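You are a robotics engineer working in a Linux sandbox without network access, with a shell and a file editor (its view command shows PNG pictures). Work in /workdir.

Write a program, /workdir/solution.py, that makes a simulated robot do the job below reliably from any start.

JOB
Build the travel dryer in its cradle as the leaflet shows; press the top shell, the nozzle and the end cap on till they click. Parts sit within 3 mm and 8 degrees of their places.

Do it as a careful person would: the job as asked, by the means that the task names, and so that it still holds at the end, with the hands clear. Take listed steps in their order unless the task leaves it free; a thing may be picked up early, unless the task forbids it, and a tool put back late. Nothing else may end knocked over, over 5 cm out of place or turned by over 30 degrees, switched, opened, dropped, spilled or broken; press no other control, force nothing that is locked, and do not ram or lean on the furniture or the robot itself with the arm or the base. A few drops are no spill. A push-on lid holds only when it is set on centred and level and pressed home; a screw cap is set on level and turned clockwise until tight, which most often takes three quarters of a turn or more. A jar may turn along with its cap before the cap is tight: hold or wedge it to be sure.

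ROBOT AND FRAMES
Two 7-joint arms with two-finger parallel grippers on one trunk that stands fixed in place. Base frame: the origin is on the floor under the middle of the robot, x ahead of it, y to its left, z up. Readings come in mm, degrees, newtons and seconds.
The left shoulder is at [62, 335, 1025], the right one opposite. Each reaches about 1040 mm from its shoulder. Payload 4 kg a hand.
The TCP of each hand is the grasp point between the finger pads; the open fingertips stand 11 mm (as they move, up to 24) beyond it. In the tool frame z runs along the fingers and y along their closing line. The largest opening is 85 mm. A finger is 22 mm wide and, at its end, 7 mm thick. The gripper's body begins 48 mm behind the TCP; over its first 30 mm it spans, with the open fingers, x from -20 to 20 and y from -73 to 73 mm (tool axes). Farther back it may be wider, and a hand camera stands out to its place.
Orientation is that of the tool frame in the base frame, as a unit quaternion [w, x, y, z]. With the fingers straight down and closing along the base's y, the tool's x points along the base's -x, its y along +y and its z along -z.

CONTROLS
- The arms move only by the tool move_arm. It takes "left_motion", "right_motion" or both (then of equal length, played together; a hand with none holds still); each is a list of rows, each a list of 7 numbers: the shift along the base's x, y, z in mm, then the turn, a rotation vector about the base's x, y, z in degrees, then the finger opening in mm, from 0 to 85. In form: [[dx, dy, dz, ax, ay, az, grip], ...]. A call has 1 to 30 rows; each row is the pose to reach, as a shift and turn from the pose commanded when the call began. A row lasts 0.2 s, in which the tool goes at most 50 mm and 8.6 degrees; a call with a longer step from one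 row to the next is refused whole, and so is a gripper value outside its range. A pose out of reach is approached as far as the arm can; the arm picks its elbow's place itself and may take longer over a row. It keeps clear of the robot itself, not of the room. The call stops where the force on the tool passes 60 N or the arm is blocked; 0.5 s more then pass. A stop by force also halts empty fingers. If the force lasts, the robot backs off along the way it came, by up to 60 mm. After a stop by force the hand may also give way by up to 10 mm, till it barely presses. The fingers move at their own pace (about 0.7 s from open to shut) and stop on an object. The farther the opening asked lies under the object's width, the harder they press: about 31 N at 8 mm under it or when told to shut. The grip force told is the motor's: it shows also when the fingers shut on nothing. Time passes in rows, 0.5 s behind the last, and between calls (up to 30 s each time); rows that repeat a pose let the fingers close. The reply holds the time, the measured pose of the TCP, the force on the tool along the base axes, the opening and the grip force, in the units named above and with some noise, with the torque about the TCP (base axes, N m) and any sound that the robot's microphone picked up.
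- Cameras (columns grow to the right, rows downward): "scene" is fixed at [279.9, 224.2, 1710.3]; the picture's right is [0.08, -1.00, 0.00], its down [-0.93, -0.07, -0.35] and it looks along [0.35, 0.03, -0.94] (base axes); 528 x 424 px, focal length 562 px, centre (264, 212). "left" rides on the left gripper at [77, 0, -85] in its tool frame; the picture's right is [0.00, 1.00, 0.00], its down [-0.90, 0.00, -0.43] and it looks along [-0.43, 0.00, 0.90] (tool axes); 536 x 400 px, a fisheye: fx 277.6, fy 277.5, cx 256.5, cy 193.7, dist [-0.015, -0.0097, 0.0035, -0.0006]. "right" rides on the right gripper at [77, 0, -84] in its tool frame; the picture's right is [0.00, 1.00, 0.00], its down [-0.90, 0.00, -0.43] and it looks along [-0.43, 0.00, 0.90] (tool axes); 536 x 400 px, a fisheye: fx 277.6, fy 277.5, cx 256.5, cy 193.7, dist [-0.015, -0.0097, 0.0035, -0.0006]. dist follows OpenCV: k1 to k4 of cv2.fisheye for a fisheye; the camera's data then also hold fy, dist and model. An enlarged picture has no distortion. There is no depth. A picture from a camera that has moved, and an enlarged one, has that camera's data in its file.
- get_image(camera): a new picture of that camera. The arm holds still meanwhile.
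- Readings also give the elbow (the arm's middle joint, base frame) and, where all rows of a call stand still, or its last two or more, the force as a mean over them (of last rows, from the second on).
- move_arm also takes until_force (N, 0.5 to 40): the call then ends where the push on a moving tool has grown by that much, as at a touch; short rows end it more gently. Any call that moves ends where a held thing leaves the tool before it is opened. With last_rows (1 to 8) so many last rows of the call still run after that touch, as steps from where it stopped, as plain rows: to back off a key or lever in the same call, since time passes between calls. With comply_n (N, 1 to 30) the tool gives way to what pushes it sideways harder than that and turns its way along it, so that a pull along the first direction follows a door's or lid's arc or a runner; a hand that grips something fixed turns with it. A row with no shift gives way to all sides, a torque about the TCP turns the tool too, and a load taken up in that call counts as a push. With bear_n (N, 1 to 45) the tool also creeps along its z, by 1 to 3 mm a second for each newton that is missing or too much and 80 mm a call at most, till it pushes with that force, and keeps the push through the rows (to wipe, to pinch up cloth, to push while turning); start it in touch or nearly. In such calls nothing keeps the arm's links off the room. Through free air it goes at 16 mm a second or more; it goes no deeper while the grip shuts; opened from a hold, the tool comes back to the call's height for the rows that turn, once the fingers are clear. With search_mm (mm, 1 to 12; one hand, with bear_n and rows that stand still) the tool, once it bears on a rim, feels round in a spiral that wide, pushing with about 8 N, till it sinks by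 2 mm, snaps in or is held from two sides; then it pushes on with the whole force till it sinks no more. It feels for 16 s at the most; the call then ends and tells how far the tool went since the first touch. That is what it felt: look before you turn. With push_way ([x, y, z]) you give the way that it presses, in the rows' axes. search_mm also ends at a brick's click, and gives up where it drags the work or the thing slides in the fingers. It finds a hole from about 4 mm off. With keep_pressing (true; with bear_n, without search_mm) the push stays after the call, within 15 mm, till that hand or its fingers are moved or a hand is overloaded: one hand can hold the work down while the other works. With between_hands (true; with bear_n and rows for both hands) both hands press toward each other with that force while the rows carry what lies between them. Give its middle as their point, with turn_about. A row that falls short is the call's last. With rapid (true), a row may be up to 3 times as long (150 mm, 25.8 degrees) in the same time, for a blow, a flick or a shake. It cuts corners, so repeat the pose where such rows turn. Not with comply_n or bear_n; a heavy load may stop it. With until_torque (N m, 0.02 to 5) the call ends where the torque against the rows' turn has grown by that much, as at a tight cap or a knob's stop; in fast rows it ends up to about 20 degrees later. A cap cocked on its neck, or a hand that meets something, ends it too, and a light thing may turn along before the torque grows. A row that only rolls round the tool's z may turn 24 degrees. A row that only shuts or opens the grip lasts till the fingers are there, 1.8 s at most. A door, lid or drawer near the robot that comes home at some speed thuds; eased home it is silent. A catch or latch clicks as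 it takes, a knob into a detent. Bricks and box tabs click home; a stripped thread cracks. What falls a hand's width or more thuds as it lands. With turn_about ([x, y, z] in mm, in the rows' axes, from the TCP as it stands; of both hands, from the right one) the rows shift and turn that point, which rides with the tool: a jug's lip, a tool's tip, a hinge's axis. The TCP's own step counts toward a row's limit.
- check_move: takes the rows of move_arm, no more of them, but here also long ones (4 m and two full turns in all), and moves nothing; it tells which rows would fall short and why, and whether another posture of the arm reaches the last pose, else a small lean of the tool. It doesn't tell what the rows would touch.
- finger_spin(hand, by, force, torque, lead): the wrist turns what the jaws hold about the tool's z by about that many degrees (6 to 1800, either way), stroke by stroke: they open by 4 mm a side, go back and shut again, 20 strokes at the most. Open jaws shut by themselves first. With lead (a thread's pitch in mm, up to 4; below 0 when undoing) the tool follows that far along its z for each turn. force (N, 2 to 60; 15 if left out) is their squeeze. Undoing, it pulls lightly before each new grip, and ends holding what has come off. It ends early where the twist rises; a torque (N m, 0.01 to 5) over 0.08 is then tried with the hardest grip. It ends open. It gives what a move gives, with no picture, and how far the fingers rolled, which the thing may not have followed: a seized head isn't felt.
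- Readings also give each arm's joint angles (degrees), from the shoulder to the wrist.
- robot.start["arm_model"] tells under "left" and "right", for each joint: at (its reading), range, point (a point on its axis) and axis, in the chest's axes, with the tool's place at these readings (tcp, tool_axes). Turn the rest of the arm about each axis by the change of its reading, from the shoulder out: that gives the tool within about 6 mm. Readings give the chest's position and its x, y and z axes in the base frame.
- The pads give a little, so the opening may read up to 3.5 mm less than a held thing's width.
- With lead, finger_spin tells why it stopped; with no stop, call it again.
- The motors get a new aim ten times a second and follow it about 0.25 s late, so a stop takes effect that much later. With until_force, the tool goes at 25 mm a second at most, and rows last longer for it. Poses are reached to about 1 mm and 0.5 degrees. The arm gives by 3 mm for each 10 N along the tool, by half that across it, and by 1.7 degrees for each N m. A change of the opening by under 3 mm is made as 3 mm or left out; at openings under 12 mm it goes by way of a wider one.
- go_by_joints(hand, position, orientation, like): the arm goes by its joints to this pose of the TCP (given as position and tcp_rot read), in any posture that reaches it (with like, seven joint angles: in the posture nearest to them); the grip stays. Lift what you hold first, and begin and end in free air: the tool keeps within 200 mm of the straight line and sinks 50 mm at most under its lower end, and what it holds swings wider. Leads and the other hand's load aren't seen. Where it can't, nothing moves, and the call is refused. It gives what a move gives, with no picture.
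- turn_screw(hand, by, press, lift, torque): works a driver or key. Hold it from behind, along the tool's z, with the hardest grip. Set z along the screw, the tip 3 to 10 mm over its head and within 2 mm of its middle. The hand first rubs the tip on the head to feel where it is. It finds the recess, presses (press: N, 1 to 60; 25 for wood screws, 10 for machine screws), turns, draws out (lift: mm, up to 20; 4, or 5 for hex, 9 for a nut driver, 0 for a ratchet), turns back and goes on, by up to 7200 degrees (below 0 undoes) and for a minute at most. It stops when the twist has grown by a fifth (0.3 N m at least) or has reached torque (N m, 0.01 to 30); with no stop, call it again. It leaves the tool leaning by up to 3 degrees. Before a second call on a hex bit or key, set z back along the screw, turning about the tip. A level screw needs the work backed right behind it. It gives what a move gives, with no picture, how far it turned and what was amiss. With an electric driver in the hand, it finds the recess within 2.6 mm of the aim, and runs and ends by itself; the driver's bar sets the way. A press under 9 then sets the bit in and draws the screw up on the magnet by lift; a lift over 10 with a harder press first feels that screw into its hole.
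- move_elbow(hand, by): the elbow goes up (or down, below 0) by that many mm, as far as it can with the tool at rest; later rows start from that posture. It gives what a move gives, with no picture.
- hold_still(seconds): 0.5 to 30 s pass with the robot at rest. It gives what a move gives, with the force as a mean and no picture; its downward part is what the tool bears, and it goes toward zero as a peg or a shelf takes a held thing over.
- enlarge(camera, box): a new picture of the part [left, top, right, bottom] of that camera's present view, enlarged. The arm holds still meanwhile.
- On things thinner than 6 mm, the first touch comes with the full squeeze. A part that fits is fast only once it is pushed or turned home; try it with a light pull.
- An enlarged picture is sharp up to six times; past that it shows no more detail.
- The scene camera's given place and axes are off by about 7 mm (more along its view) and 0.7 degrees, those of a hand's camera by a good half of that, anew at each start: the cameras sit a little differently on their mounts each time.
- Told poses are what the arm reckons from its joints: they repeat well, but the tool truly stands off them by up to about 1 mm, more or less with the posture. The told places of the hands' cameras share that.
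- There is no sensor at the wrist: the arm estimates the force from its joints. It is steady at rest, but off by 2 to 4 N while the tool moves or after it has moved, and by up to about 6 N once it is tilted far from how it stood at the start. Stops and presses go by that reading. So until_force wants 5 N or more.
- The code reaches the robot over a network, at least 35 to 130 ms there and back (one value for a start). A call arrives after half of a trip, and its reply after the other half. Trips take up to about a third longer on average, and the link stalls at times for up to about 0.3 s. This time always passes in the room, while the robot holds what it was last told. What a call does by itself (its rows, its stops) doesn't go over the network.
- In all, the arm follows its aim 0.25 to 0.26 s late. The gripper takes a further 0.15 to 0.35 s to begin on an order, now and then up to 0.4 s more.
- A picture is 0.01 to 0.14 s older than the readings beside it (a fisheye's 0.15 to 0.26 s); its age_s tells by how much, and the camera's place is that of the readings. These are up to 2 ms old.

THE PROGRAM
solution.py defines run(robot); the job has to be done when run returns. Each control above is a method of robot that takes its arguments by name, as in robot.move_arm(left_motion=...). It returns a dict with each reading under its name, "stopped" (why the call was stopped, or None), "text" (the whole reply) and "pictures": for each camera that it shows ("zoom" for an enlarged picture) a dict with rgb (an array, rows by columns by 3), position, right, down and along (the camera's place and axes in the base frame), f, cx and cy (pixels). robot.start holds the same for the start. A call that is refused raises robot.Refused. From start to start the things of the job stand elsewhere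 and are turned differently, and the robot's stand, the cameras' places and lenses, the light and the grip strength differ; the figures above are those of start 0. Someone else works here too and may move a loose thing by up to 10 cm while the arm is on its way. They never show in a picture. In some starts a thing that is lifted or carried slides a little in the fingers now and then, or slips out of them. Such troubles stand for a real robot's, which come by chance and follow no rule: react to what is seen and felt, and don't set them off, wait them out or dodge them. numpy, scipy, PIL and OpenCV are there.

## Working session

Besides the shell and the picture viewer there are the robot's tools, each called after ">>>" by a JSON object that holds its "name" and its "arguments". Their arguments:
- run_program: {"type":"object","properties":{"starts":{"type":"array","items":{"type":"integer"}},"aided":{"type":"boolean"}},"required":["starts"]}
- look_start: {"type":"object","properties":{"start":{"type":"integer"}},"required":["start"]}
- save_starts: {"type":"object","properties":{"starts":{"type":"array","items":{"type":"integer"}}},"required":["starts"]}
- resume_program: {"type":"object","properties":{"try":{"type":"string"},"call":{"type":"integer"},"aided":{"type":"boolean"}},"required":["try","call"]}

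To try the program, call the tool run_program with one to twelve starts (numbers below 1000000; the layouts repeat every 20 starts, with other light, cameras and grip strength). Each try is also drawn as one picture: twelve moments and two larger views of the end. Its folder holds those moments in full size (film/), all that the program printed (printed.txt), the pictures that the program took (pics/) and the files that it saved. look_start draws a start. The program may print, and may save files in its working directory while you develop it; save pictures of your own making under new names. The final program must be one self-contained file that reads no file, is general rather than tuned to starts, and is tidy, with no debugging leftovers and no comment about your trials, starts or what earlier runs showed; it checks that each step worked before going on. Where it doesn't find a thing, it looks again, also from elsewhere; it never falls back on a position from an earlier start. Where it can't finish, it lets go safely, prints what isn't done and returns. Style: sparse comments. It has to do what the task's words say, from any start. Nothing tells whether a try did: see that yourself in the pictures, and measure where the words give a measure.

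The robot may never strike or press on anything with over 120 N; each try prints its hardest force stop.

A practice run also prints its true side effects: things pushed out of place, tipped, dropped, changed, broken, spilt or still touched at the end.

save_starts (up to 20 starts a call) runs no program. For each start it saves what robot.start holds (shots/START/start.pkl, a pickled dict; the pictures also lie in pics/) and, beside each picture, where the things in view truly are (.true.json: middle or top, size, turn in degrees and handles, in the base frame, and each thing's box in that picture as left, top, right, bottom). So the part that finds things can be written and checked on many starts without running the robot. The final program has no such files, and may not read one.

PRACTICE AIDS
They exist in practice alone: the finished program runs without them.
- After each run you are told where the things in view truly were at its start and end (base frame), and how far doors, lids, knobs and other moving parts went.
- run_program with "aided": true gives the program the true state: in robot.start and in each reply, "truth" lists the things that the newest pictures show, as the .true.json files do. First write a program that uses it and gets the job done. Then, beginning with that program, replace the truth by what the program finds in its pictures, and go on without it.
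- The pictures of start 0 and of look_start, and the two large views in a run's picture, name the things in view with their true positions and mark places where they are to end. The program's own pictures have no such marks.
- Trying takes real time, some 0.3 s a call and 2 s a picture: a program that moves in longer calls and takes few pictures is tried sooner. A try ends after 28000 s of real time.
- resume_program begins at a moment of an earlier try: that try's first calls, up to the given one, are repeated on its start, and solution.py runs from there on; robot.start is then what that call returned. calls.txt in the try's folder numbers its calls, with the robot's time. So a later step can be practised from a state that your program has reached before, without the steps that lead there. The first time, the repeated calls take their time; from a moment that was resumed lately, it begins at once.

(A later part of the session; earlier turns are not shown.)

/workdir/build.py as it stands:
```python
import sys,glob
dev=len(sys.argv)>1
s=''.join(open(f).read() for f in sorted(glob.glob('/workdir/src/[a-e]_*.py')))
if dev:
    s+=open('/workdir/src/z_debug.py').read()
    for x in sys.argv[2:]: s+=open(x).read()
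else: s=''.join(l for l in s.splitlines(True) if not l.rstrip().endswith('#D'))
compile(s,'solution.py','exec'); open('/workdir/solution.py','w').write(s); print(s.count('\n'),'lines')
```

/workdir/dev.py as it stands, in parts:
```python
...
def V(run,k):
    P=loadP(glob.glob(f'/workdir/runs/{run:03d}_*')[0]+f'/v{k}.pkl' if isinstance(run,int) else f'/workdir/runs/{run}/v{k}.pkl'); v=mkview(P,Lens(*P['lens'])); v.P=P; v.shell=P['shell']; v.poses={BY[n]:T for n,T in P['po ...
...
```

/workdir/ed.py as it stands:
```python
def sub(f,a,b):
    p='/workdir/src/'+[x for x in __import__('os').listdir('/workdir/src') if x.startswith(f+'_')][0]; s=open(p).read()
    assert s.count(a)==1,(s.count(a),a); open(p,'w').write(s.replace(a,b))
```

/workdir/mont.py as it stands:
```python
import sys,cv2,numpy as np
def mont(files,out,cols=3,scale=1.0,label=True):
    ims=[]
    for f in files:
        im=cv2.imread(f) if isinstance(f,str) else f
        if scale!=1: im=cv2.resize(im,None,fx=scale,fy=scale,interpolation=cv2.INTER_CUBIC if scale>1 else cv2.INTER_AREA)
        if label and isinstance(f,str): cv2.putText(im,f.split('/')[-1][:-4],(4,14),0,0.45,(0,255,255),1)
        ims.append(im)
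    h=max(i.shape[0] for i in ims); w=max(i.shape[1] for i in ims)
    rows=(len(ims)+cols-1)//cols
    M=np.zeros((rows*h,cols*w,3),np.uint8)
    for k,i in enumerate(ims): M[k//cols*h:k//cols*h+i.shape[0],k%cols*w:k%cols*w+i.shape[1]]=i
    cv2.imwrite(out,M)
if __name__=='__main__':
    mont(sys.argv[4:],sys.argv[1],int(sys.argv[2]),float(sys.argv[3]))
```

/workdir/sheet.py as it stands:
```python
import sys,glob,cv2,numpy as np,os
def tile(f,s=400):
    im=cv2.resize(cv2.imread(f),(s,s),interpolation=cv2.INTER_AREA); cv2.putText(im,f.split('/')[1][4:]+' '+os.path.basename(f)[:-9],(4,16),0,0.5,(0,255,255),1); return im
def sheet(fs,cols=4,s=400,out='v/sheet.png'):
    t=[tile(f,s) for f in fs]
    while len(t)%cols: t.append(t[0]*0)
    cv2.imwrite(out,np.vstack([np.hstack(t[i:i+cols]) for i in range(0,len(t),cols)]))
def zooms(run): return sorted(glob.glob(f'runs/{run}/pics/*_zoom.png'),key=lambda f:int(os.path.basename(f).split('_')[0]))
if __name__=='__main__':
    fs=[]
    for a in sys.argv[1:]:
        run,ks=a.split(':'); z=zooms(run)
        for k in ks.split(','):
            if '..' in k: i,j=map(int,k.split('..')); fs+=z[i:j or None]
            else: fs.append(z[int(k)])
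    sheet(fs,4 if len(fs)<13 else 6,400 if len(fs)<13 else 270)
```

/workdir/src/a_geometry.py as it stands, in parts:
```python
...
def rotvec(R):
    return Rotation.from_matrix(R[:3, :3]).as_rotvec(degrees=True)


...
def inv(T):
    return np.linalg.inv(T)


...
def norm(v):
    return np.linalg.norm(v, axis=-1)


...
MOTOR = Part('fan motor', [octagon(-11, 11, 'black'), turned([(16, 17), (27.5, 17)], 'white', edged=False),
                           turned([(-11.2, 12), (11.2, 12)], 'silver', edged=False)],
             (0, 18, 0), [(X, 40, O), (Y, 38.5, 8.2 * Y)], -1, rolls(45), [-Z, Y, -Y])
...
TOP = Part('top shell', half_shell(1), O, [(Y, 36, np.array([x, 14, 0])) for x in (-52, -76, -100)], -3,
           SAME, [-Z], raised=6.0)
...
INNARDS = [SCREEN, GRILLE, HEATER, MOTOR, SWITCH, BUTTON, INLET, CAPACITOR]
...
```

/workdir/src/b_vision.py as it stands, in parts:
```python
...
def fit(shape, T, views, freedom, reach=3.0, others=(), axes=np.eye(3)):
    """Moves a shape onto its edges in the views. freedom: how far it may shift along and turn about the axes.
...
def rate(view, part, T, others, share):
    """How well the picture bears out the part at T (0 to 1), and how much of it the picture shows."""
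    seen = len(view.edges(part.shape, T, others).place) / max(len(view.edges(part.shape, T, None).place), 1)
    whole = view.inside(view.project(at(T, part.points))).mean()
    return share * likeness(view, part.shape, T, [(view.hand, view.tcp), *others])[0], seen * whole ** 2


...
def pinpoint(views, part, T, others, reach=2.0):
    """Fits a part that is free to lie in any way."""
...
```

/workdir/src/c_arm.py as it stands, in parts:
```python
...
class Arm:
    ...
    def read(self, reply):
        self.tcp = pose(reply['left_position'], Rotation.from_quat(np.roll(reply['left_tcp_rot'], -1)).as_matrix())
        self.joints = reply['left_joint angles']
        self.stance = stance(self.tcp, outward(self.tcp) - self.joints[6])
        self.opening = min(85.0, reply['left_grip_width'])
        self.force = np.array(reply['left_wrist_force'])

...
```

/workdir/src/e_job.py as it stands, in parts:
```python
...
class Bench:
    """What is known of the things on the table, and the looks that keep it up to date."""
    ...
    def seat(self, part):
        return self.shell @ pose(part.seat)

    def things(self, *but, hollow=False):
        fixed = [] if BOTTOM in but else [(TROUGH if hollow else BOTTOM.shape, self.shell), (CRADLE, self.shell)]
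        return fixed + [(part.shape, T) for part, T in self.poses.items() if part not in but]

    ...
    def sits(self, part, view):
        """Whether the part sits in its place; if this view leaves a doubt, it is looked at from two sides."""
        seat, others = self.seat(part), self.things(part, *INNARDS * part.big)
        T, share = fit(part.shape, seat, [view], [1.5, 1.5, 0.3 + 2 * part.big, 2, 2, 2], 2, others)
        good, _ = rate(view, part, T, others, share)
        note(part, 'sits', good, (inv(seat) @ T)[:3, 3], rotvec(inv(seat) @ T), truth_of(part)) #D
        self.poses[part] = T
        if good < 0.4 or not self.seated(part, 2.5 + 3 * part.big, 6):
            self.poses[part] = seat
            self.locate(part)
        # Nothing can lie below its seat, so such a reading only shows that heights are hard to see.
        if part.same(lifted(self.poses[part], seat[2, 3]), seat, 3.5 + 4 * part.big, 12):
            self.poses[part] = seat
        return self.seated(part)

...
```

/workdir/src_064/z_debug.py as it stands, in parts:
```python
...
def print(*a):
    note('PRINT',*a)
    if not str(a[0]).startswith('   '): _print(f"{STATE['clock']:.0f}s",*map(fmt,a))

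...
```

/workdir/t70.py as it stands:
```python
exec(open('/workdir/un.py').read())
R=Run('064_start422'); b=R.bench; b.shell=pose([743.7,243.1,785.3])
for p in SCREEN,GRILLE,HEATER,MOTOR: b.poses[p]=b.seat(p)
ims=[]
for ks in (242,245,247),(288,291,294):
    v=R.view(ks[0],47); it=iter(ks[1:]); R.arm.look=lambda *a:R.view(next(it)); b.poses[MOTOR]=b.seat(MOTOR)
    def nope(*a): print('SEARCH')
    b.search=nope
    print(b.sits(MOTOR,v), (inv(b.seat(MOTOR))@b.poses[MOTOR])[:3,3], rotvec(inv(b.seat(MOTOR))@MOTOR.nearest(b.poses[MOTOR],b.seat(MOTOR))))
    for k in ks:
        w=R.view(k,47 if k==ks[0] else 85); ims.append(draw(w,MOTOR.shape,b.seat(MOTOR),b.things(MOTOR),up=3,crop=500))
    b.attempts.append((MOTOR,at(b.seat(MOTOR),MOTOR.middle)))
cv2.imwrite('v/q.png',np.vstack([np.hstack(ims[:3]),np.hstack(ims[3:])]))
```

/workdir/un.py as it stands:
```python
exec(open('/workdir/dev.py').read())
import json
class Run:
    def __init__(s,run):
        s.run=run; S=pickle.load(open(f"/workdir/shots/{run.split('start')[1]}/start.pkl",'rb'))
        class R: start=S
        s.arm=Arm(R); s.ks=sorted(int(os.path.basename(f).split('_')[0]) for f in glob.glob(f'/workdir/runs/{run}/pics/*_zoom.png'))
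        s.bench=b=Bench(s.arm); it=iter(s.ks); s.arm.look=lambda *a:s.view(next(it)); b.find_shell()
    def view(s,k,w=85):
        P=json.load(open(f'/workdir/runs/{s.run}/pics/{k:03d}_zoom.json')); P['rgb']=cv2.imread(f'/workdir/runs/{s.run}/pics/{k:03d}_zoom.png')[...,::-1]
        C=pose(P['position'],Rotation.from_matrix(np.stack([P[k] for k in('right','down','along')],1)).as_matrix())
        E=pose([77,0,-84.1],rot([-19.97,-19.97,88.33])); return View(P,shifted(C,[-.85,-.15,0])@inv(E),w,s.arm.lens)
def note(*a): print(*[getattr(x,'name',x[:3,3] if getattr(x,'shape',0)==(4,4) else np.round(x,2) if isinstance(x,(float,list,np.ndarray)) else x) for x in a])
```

```bash
cd /workdir && for r in 054_start40 054_start42; do echo "== $r"; awk '/mouth grille take/{f=1} f{print} /mouth grille sits/{if(f)exit}' runs/$r/log.txt | cut -c1-190; done; echo; for f in runs/0[56]*/log.txt; do awk '/mouth grille take/{f=1;n=0} f&&/ short /{n++; if(n==1)a=$5; b=$5} /mouth grille sits/{if(f){printf "%d%s%s ", n,a,(n>1?b:""); exit}}' $f; done; echo; echo;  for f in runs/0[56]*/log.txt; do awk '/intake screen take/{f=1;n=0} f&&/ short /{n++; if(n==1)a=$5; b=$5} /intake screen sits/{if(f){printf "%d%s%s ", n,a,(n>1?b:""); exit}}' $f; done
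```

```text
== 054_start40
74s c34 p9 mouth grille take [684.6 420.2 792.4 -1.4 0.00 -0.00 0.00] put [744.7 240.5 816.7 0.05 0.00 -0.00 0.00] 5 True
77s c37 p10 mouth grille glance [0.75 0.47 0.44] T[684.2 420.6 761.0][0.33 -0.03 1.7]
77s c38 p10 mouth grille take [684.2 420.6 792.4 1.7 0.00 -0.00 0.00] put [744.7 240.5 816.7 0.05 0.00 -0.00 0.00] 5 True
85s c43 p10 mouth grille grip 5.2 [-0.18 0.11 0.32]
85s c44 p11 mouth grille in hand 0.76 [-0.42 0.05 -0.00]
90s c48 p12 refit 0.84 T[744.8 291.3 785.3][-0.00 -0.00 -0.29]
93s c50 p12 short [6.5 [0 0]] [0.19 0.05 6.0] [-0.50 -0.10 0.70]
98s c55 p12 short [7.0 [-1 0]] [-0.61 0.05 6.5] [1.9 -1.6 0.30]
104s c60 p12 short [6.5 [0 1.2]] [0.19 1.2 6.0] [-0.90 -0.50 0.60]
109s c65 p12 short [6.8 [0 -1.2]] [-0.31 -0.85 6.3] [0.60 1.2 -0.90]
113s c69 p12 short [6.9 [1 0]] [0.39 0.45 6.4] [-1.4 0.70 0.80]
116s c72 p12 short [6.6 [-1.2 1.2]] [-0.21 1.1 6.1] [0.50 -0.40 2.5]
122s c77 p12 short [6.7 [-1.2 -1.2]] [-0.51 -1.3 6.2] [1.2 -0.20 2.4]
126s c81 p12 short [6.8 [1.2 1.2]] [0.39 1.0 6.3] [-2.5 -0.90 1.4]
129s c84 p12 short [10.3 [1.2 -1.2]] [0.79 -1.1 9.8] [-0.50 -0.80 -0.40]
134s c89 p12 short [6.7 [-2.2 0]] [-0.61 0.25 6.2] [2.6 -0.60 0.40]
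140s c94 p12 short [7.1 [0 2.4]] [0.39 2.5 6.6] [-0.60 -2.4 0.30]
145s c99 p12 short [6.6 [0 -2.4]] [-0.21 -1.9 6.1] [-0.20 1.5 2.2]
150s c104 p12 short [8.3 [2.2 0]] [1.4 0.65 7.8] [-2.2 -0.60 0.30]
159s c113 p13 refit 0.91 T[744.9 291.8 785.3][-0.00 -0.00 -0.01]
159s c113 p13 mouth grille sits 0.55 [-1.4 0.92 0.00] [0.21 -0.08 0.84] TRUE [743, 241, 786] -6 90
== 054_start42
74s c32 p9 mouth grille take [682.4 370.5 792.4 -2.3 0.00 -0.00 0.00] put [743.2 189.3 816.7 -0.28 0.00 -0.00 0.00] 5 True
77s c35 p10 mouth grille glance [0.81 0.49] T[683.1 369.2 761.0][1.5 -0.04 -0.66]
77s c36 p10 mouth grille take [683.1 369.2 792.4 -0.66 0.00 -0.00 0.00] put [743.2 189.3 816.7 -0.28 0.00 -0.00 0.00] 5 True
85s c41 p10 mouth grille grip 5.2 [0.86 0.38 0.52]
85s c42 p11 mouth grille in hand 0.77 [-0.28 -0.12 -0.00]
90s c46 p12 refit 0.86 T[744.0 240.5 785.3][-0.00 -0.00 -0.57]
94s c50 p12 short [4.1 [0 0]] [0.06 0.76 3.6] [-1.9 1.2 4.6]
99s c54 p12 short [4.1 [-1 0]] [-0.04 -0.44 3.6] [0.40 0.80 -0.70]
103s c58 p12 short [4.0 [0 1.2]] [0.36 1.5 3.5] [-1.1 1.0 3.4]
109s c64 p12 short [4.2 [0 -1.2]] [0.16 -0.94 3.7] [-1.0 4.4 1.8]
114s c69 p12 short [4.2 [1 0]] [0.36 0.36 3.7] [0.20 1.1 0.20]
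117s c72 p12 short [4.1 [-1.2 1.2]] [0.16 1.2 3.6] [1.8 1.2 1.3]
121s c75 p12 short [4.3 [-1.2 -1.2]] [-0.54 -1.2 3.8] [2.5 1.8 0.70]
126s c80 p12 short [4.2 [1.2 1.2]] [0.46 1.8 3.7] [1.2 -0.60 -1.4]
130s c84 p12 short [6.3 [1.2 -1.2]] [0.56 -0.94 5.8] [-1.8 2.5 -0.30]
136s c89 p12 short [5.9 [-2.2 0]] [-1.2 0.66 5.4] [4.7 -0.60 0.60]
141s c94 p12 short [3.9 [0 2.4]] [-0.04 2.1 3.4] [0.20 0.80 4.8]
147s c100 p12 short [8.3 [0 -2.4]] [0.86 -1.5 7.8] [1.4 3.9 -0.50]
151s c104 p12 short [4.3 [2.2 0]] [1.1 -0.34 3.8] [-2.5 1.6 0.10]
161s c113 p13 refit 0.87 T[743.5 242.1 785.3][0.00 -0.00 -0.05]
161s c113 p13 mouth grille sits 0.80 [-1.1 -0.06 0.03] [1.1 -0.45 0.31] TRUE [743, 191, 786] 23 91

1[0.72 1[0.30 1[0.90 1[0.62 1[0.60 1[0.70 1[0.90 1[0.80 1[0.40 13[6.5[8.3 1[0.60 13[4.1[4.3 1[0.65 1[0.60 1[0.80 1[0.60 1[0.60 1[0.71 1[0.40 1[0.30 1[0.60 1[0.70 1[0.40 1[1.1 1[0.50 1[0.80 1[0.90 1[1.1 1[0.40 1[0.40 1[0.90 1[0.50 

1[1.0 13[4.1[4.0 1[0.60 1[0.40 1[0.60 1[0.80 1[0.90 1[0.74 1[0.03 1[0.90 1[0.80 1[0.60 1[0.50 1[0.80 1[0.50 1[0.80 1[0.32 1[1.00 1[1.1 1[0.80 1[0.90 1[0.50 1[0.70 1[0.90 1[0.80 1[0.80 1[0.70 1[0.50 1[1.00 1[0.60 1[0.80 1[0.90 1[0 
```

```bash
cd /workdir && python3 sheet.py 064_start422:9..13 064_start414:9..17
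```

```text
(no output)
```

View /workdir/v/sheet.png

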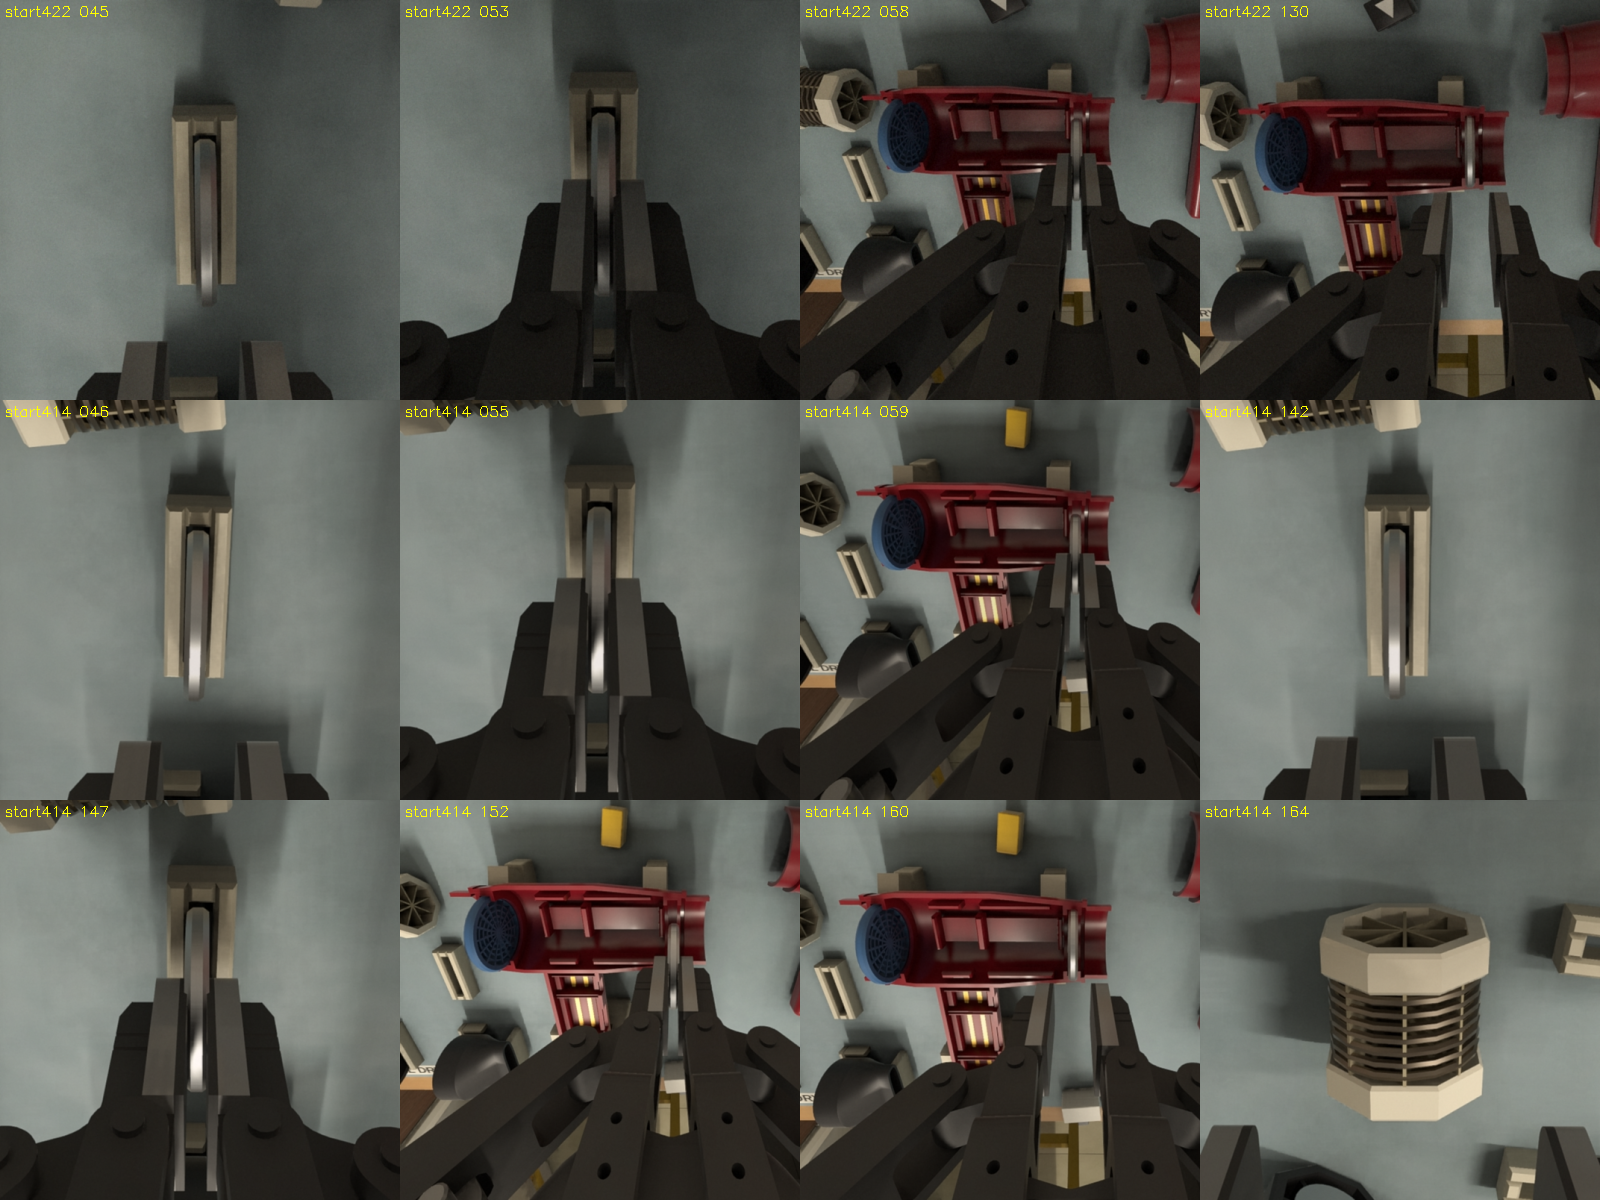

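```bash
cd /workdir && python3 - <<'EOF'
from ed import sub
sub('e','''        T, share = fit(part.shape, seat, [view], [1.5, 1.5, 0.3 + 2 * part.big, 2, 2, 2], 2, others)
        good, _ = rate(view, part, T, others, share)
''','''        freedom = [1.5, 1.5, 0.3 + 2 * part.big, 2, 2, 2]
        # A wide fit alone may take a neighbour's edge for the part's own.
        fits = [fit(part.shape, seat, [view], freedom, reach, others) for reach in (2, 0.7)]
        good, T = max(((rate(view, part, T, others, share)[0], T) for T, share in fits), key=lambda found: found[0])
''')
EOF
cat >> t70.py <<'EOF'
for ks in (245,247),(291,294),(304,307),(312,314):
    vs=[R.view(k) for k in ks]
    for reach in 2,0,-.4:
        s=pinpoint(vs,MOTOR,b.seat(MOTOR),b.things(MOTOR),reach); print(ks,reach,round(s.sure,2),(s.pose-b.seat(MOTOR))[:3,3],rotvec(s.pose))
EOF
python3 t70.py
cat > t73.py <<'EOF'
exec(open('/workdir/dev.py').read())
from multiprocessing import Pool
cv2.setNumThreads(1)
def cases():
    for f in sorted(glob.glob('runs/0[56]*/log.txt')):
        run=f.split('/')[1]
        for l in open(f):
            m=re.match(r'\d+s c\d+ p(\d+) top shell sits (.*)$',l)
            if m and os.path.exists(f'runs/{run}/v{m[1]}.pkl'): yield run,int(m[1]),m[2]
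def one(c):
    v=V(*c[:2]); b=Bench(None); b.shell=v.shell; b.poses=dict(v.poses); others=b.things(TOP,*INNARDS); seat=b.seat(TOP); out=[]
    for reach in 2,.7:
        T,share=fit(TOP.shape,seat,[v],[1.5,1.5,2.3,2,2,2],reach,others); out.append([rate(v,TOP,T,others,share)[0],*(T-seat)[:3,3],norm(rotvec(inv(seat)@T))])
    return c,np.array(out)
for c,a in Pool(2).map(one,list(cases())): print(c[0],a[0],a[1],c[2].partition('TRUE')[2])
EOF
python3 t73.py
```

```text
shell 0.67 0.85 [744.12 242.19 785.3 ]
fan motor sits 0.58 [-0.34  0.46  0.14] [0.78 0.22 0.86] 
True [0. 0. 0.] [0. 0. 0.]
fan motor sits 0.59 [ 0.26 -1.02  0.19] [ 0.42 -0.65  0.07] 
True [0. 0. 0.] [0. 0. 0.]
(245, 247) 2 0.54 [ 1.45 -3.7   3.07] [-0.62 -0.43 -0.05]
(245, 247) 0 0.61 [ 0.34 -1.01 -1.69] [ 1.49 -0.02 -0.24]
(245, 247) -0.4 0.61 [ 0.33 -1.02 -1.7 ] [ 1.43  0.01 -0.22]
(291, 294) 2 0.55 [ 0.96 -3.2   2.81] [ 0.67 -1.07 -0.25]
(291, 294) 0 0.62 [-0.34 -1.12 -1.61] [ 1.4  -0.05 -0.57]
(291, 294) -0.4 0.62 [-0.34 -1.12 -1.61] [ 1.4  -0.05 -0.57]
(304, 307) 2 0.52 [ 0.74 -0.84  1.96] [ 2.97 -0.82 -1.62]
(304, 307) 0 0.58 [ 0.42 -0.69  0.59] [-0.27 -0.59 -0.57]
(304, 307) -0.4 0.58 [ 0.42 -0.69  0.59] [-0.27 -0.59 -0.57]
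(312, 314) 2 0.53 [ 1.3  -3.03  3.05] [ 1.32 -1.23 -0.44]
(312, 314) 0 0.59 [-0.04 -1.19 -1.33] [ 1.42 -0.17 -0.72]
(312, 314) -0.4 0.59 [-0.04 -1.19 -1.33] [ 1.42 -0.17 -0.72]
053_start42 [ 0.76 -0.3   0.46  0.94  0.94] [ 0.76 -0.3   0.46  0.94  0.94]  [690, 243, 802] -90 0
053_start44 [0.79 0.18 0.6  1.39 0.67] [0.78 0.18 0.6  1.39 0.67]  [690, 343, 802] -90 0
053_start46 [ 0.76 -0.65  0.14  0.71  0.49] [ 0.76 -0.64  0.14  0.71  0.49]  [690, 293, 802] -90 0
053_start49 [ 0.77  0.27 -0.07  0.85  0.66] [ 0.77  0.27 -0.07  0.85  0.66]  [690, 293, 802] -90 0
053_start52 [ 0.74  0.12 -0.86  1.29  0.62] [ 0.74  0.12 -0.86  1.29  0.62]  [690, 292, 802] -90 0
053_start53 [ 0.75 -0.14  0.51  1.29  0.78] [ 0.75 -0.14  0.51  1.3   0.78]  [690, 243, 802] -90 0
053_start59 [ 0.76 -0.36 -0.18  1.4   0.84] [ 0.76 -0.36 -0.18  1.4   0.84]  [690, 292, 802] -90 0
054_start40 [ 0.76 -0.05  0.25  1.75  1.15] [ 0.75 -0.05  0.24  1.75  1.14]  [690, 292, 802] -89 0
054_start41 [ 0.73 -0.61 -0.05  2.07  0.74] [ 0.73 -0.61 -0.06  2.07  0.74]  [690, 242, 802] -90 0
054_start42 [0.75 0.46 0.59 1.37 0.94] [0.75 0.46 0.59 1.37 0.94]  [690, 243, 802] -90 0
054_start51 [ 0.75 -0.27 -0.1   1.32  0.68] [ 0.75 -0.28 -0.1   1.32  0.68]  [690, 293, 802] -90 0
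054_start57 [0.77 0.03 0.13 0.24 0.66] [0.77 0.03 0.13 0.24 0.66]  [690, 293, 802] -90 0
054_start63 [0.73 0.38 0.43 1.52 1.51] [0.73 0.38 0.43 1.52 1.51]  [690, 292, 802] -89 0
054_start65 [ 0.83 -0.85 -0.12  1.08  0.68] [ 0.83 -0.85 -0.12  1.08  0.68]  [690, 393, 802] -90 0
054_start71 [ 0.78 -1.22 -0.33  1.68  0.87] [ 0.78 -1.22 -0.33  1.68  0.87]  [690, 293, 802] -90 0
054_start79 [ 0.81 -0.58  0.22  1.21  0.63] [ 0.81 -0.58  0.22  1.21  0.63]  [690, 293, 802] -90 0
062_start300 [ 0.78  0.73 -0.32  1.97  0.67] [ 0.78  0.73 -0.32  1.97  0.67]  [690, 293, 802] -90 0
062_start301 [0.71 0.18 0.18 0.88 1.  ] [0.71 0.18 0.19 0.88 1.  ]  [690, 243, 802] -90 0
062_start302 [ 0.78  0.28 -0.22  1.25  0.97] [ 0.78  0.28 -0.22  1.25  0.97]  [690, 242, 802] -89 0
062_start303 [ 0.77 -0.22  0.01  2.65  0.8 ] [ 0.77 -0.24  0.01  2.64  0.81]  [690, 292, 802] -90 0
062_start304 [0.78 0.39 0.08 1.35 0.57] [0.79 0.39 0.08 1.36 0.57]  [690, 342, 802] -90 0
062_start305 [ 0.78  0.09 -0.08  1.71  0.69] [ 0.78  0.09 -0.08  1.71  0.69]  [690, 392, 802] -90 0
062_start306 [ 0.73 -0.24  0.17  1.83  0.59] [ 0.73 -0.24  0.17  1.83  0.59]  [690, 294, 802] -91 0
062_start307 [ 0.76 -0.65  0.76  2.17  0.83] [ 0.76 -0.65  0.76  2.17  0.83]  [690, 243, 802] -90 0
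062_start308 [ 0.78  0.06 -0.25  1.04  0.66] [ 0.78  0.06 -0.25  1.04  0.66]  [690, 243, 802] -90 0
062_start309 [0.77 0.31 0.1  1.86 0.74] [0.77 0.31 0.09 1.86 0.74]  [690, 293, 802] -90 0
062_start310 [ 0.76  0.19 -0.3   2.06  0.61] [ 0.76  0.19 -0.3   2.06  0.61]  [690, 292, 802] -90 0
062_start311 [ 0.74  0.09 -0.49  1.03  0.95] [ 0.74  0.09 -0.49  1.03  0.95]  [690, 293, 802] -91 0
063_start305 [0.77 0.27 0.5  2.47 0.7 ] [0.77 0.27 0.5  2.47 0.7 ]  [690, 393, 802] -91 0
063_start305 [ 0.76 -0.78  0.71  0.78  1.47] [ 0.76 -0.78  0.71  0.78  1.48]  [690, 392, 802] -89 0
```

```bash
cd /workdir && python3 - <<'EOF'
from ed import sub
sub('e','''            found.append(pinpoint(views, part, self.seat(part), self.things(part, *INNARDS * part.big)))
''','''            others = self.things(part, *INNARDS * part.big)
            found += [pinpoint(views, part, self.seat(part), others, reach) for reach in (2, 0)]
''')
EOF
python3 build.py && awk 'length>120' solution.py | wc -l && diff final_064.py solution.py; python3 -m pyflakes solution.py 2>&1 | head; cp solution.py final_067.py; cp -r src src_067; df -h /workdir | tail -1
```

```text
1732 lines
0
1264c1264,1265
<             found.append(pinpoint(views, part, self.seat(part), self.things(part, *INNARDS * part.big)))
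---
>             others = self.things(part, *INNARDS * part.big)
>             found += [pinpoint(views, part, self.seat(part), others, reach) for reach in (2, 0)]
1325,1326c1326,1329
<         T, share = fit(part.shape, seat, [view], [1.5, 1.5, 0.3 + 2 * part.big, 2, 2, 2], 2, others)
<         good, _ = rate(view, part, T, others, share)
---
>         freedom = [1.5, 1.5, 0.3 + 2 * part.big, 2, 2, 2]
>         # A wide fit alone may take a neighbour's edge for the part's own.
>         fits = [fit(part.shape, seat, [view], freedom, reach, others) for reach in (2, 0.7)]
>         good, T = max(((rate(view, part, T, others, share)[0], T) for T, share in fits), key=lambda found: found[0])
python3.13: No module named pyflakes
/dev/vda        252G  6.7G   75G   9% /
```

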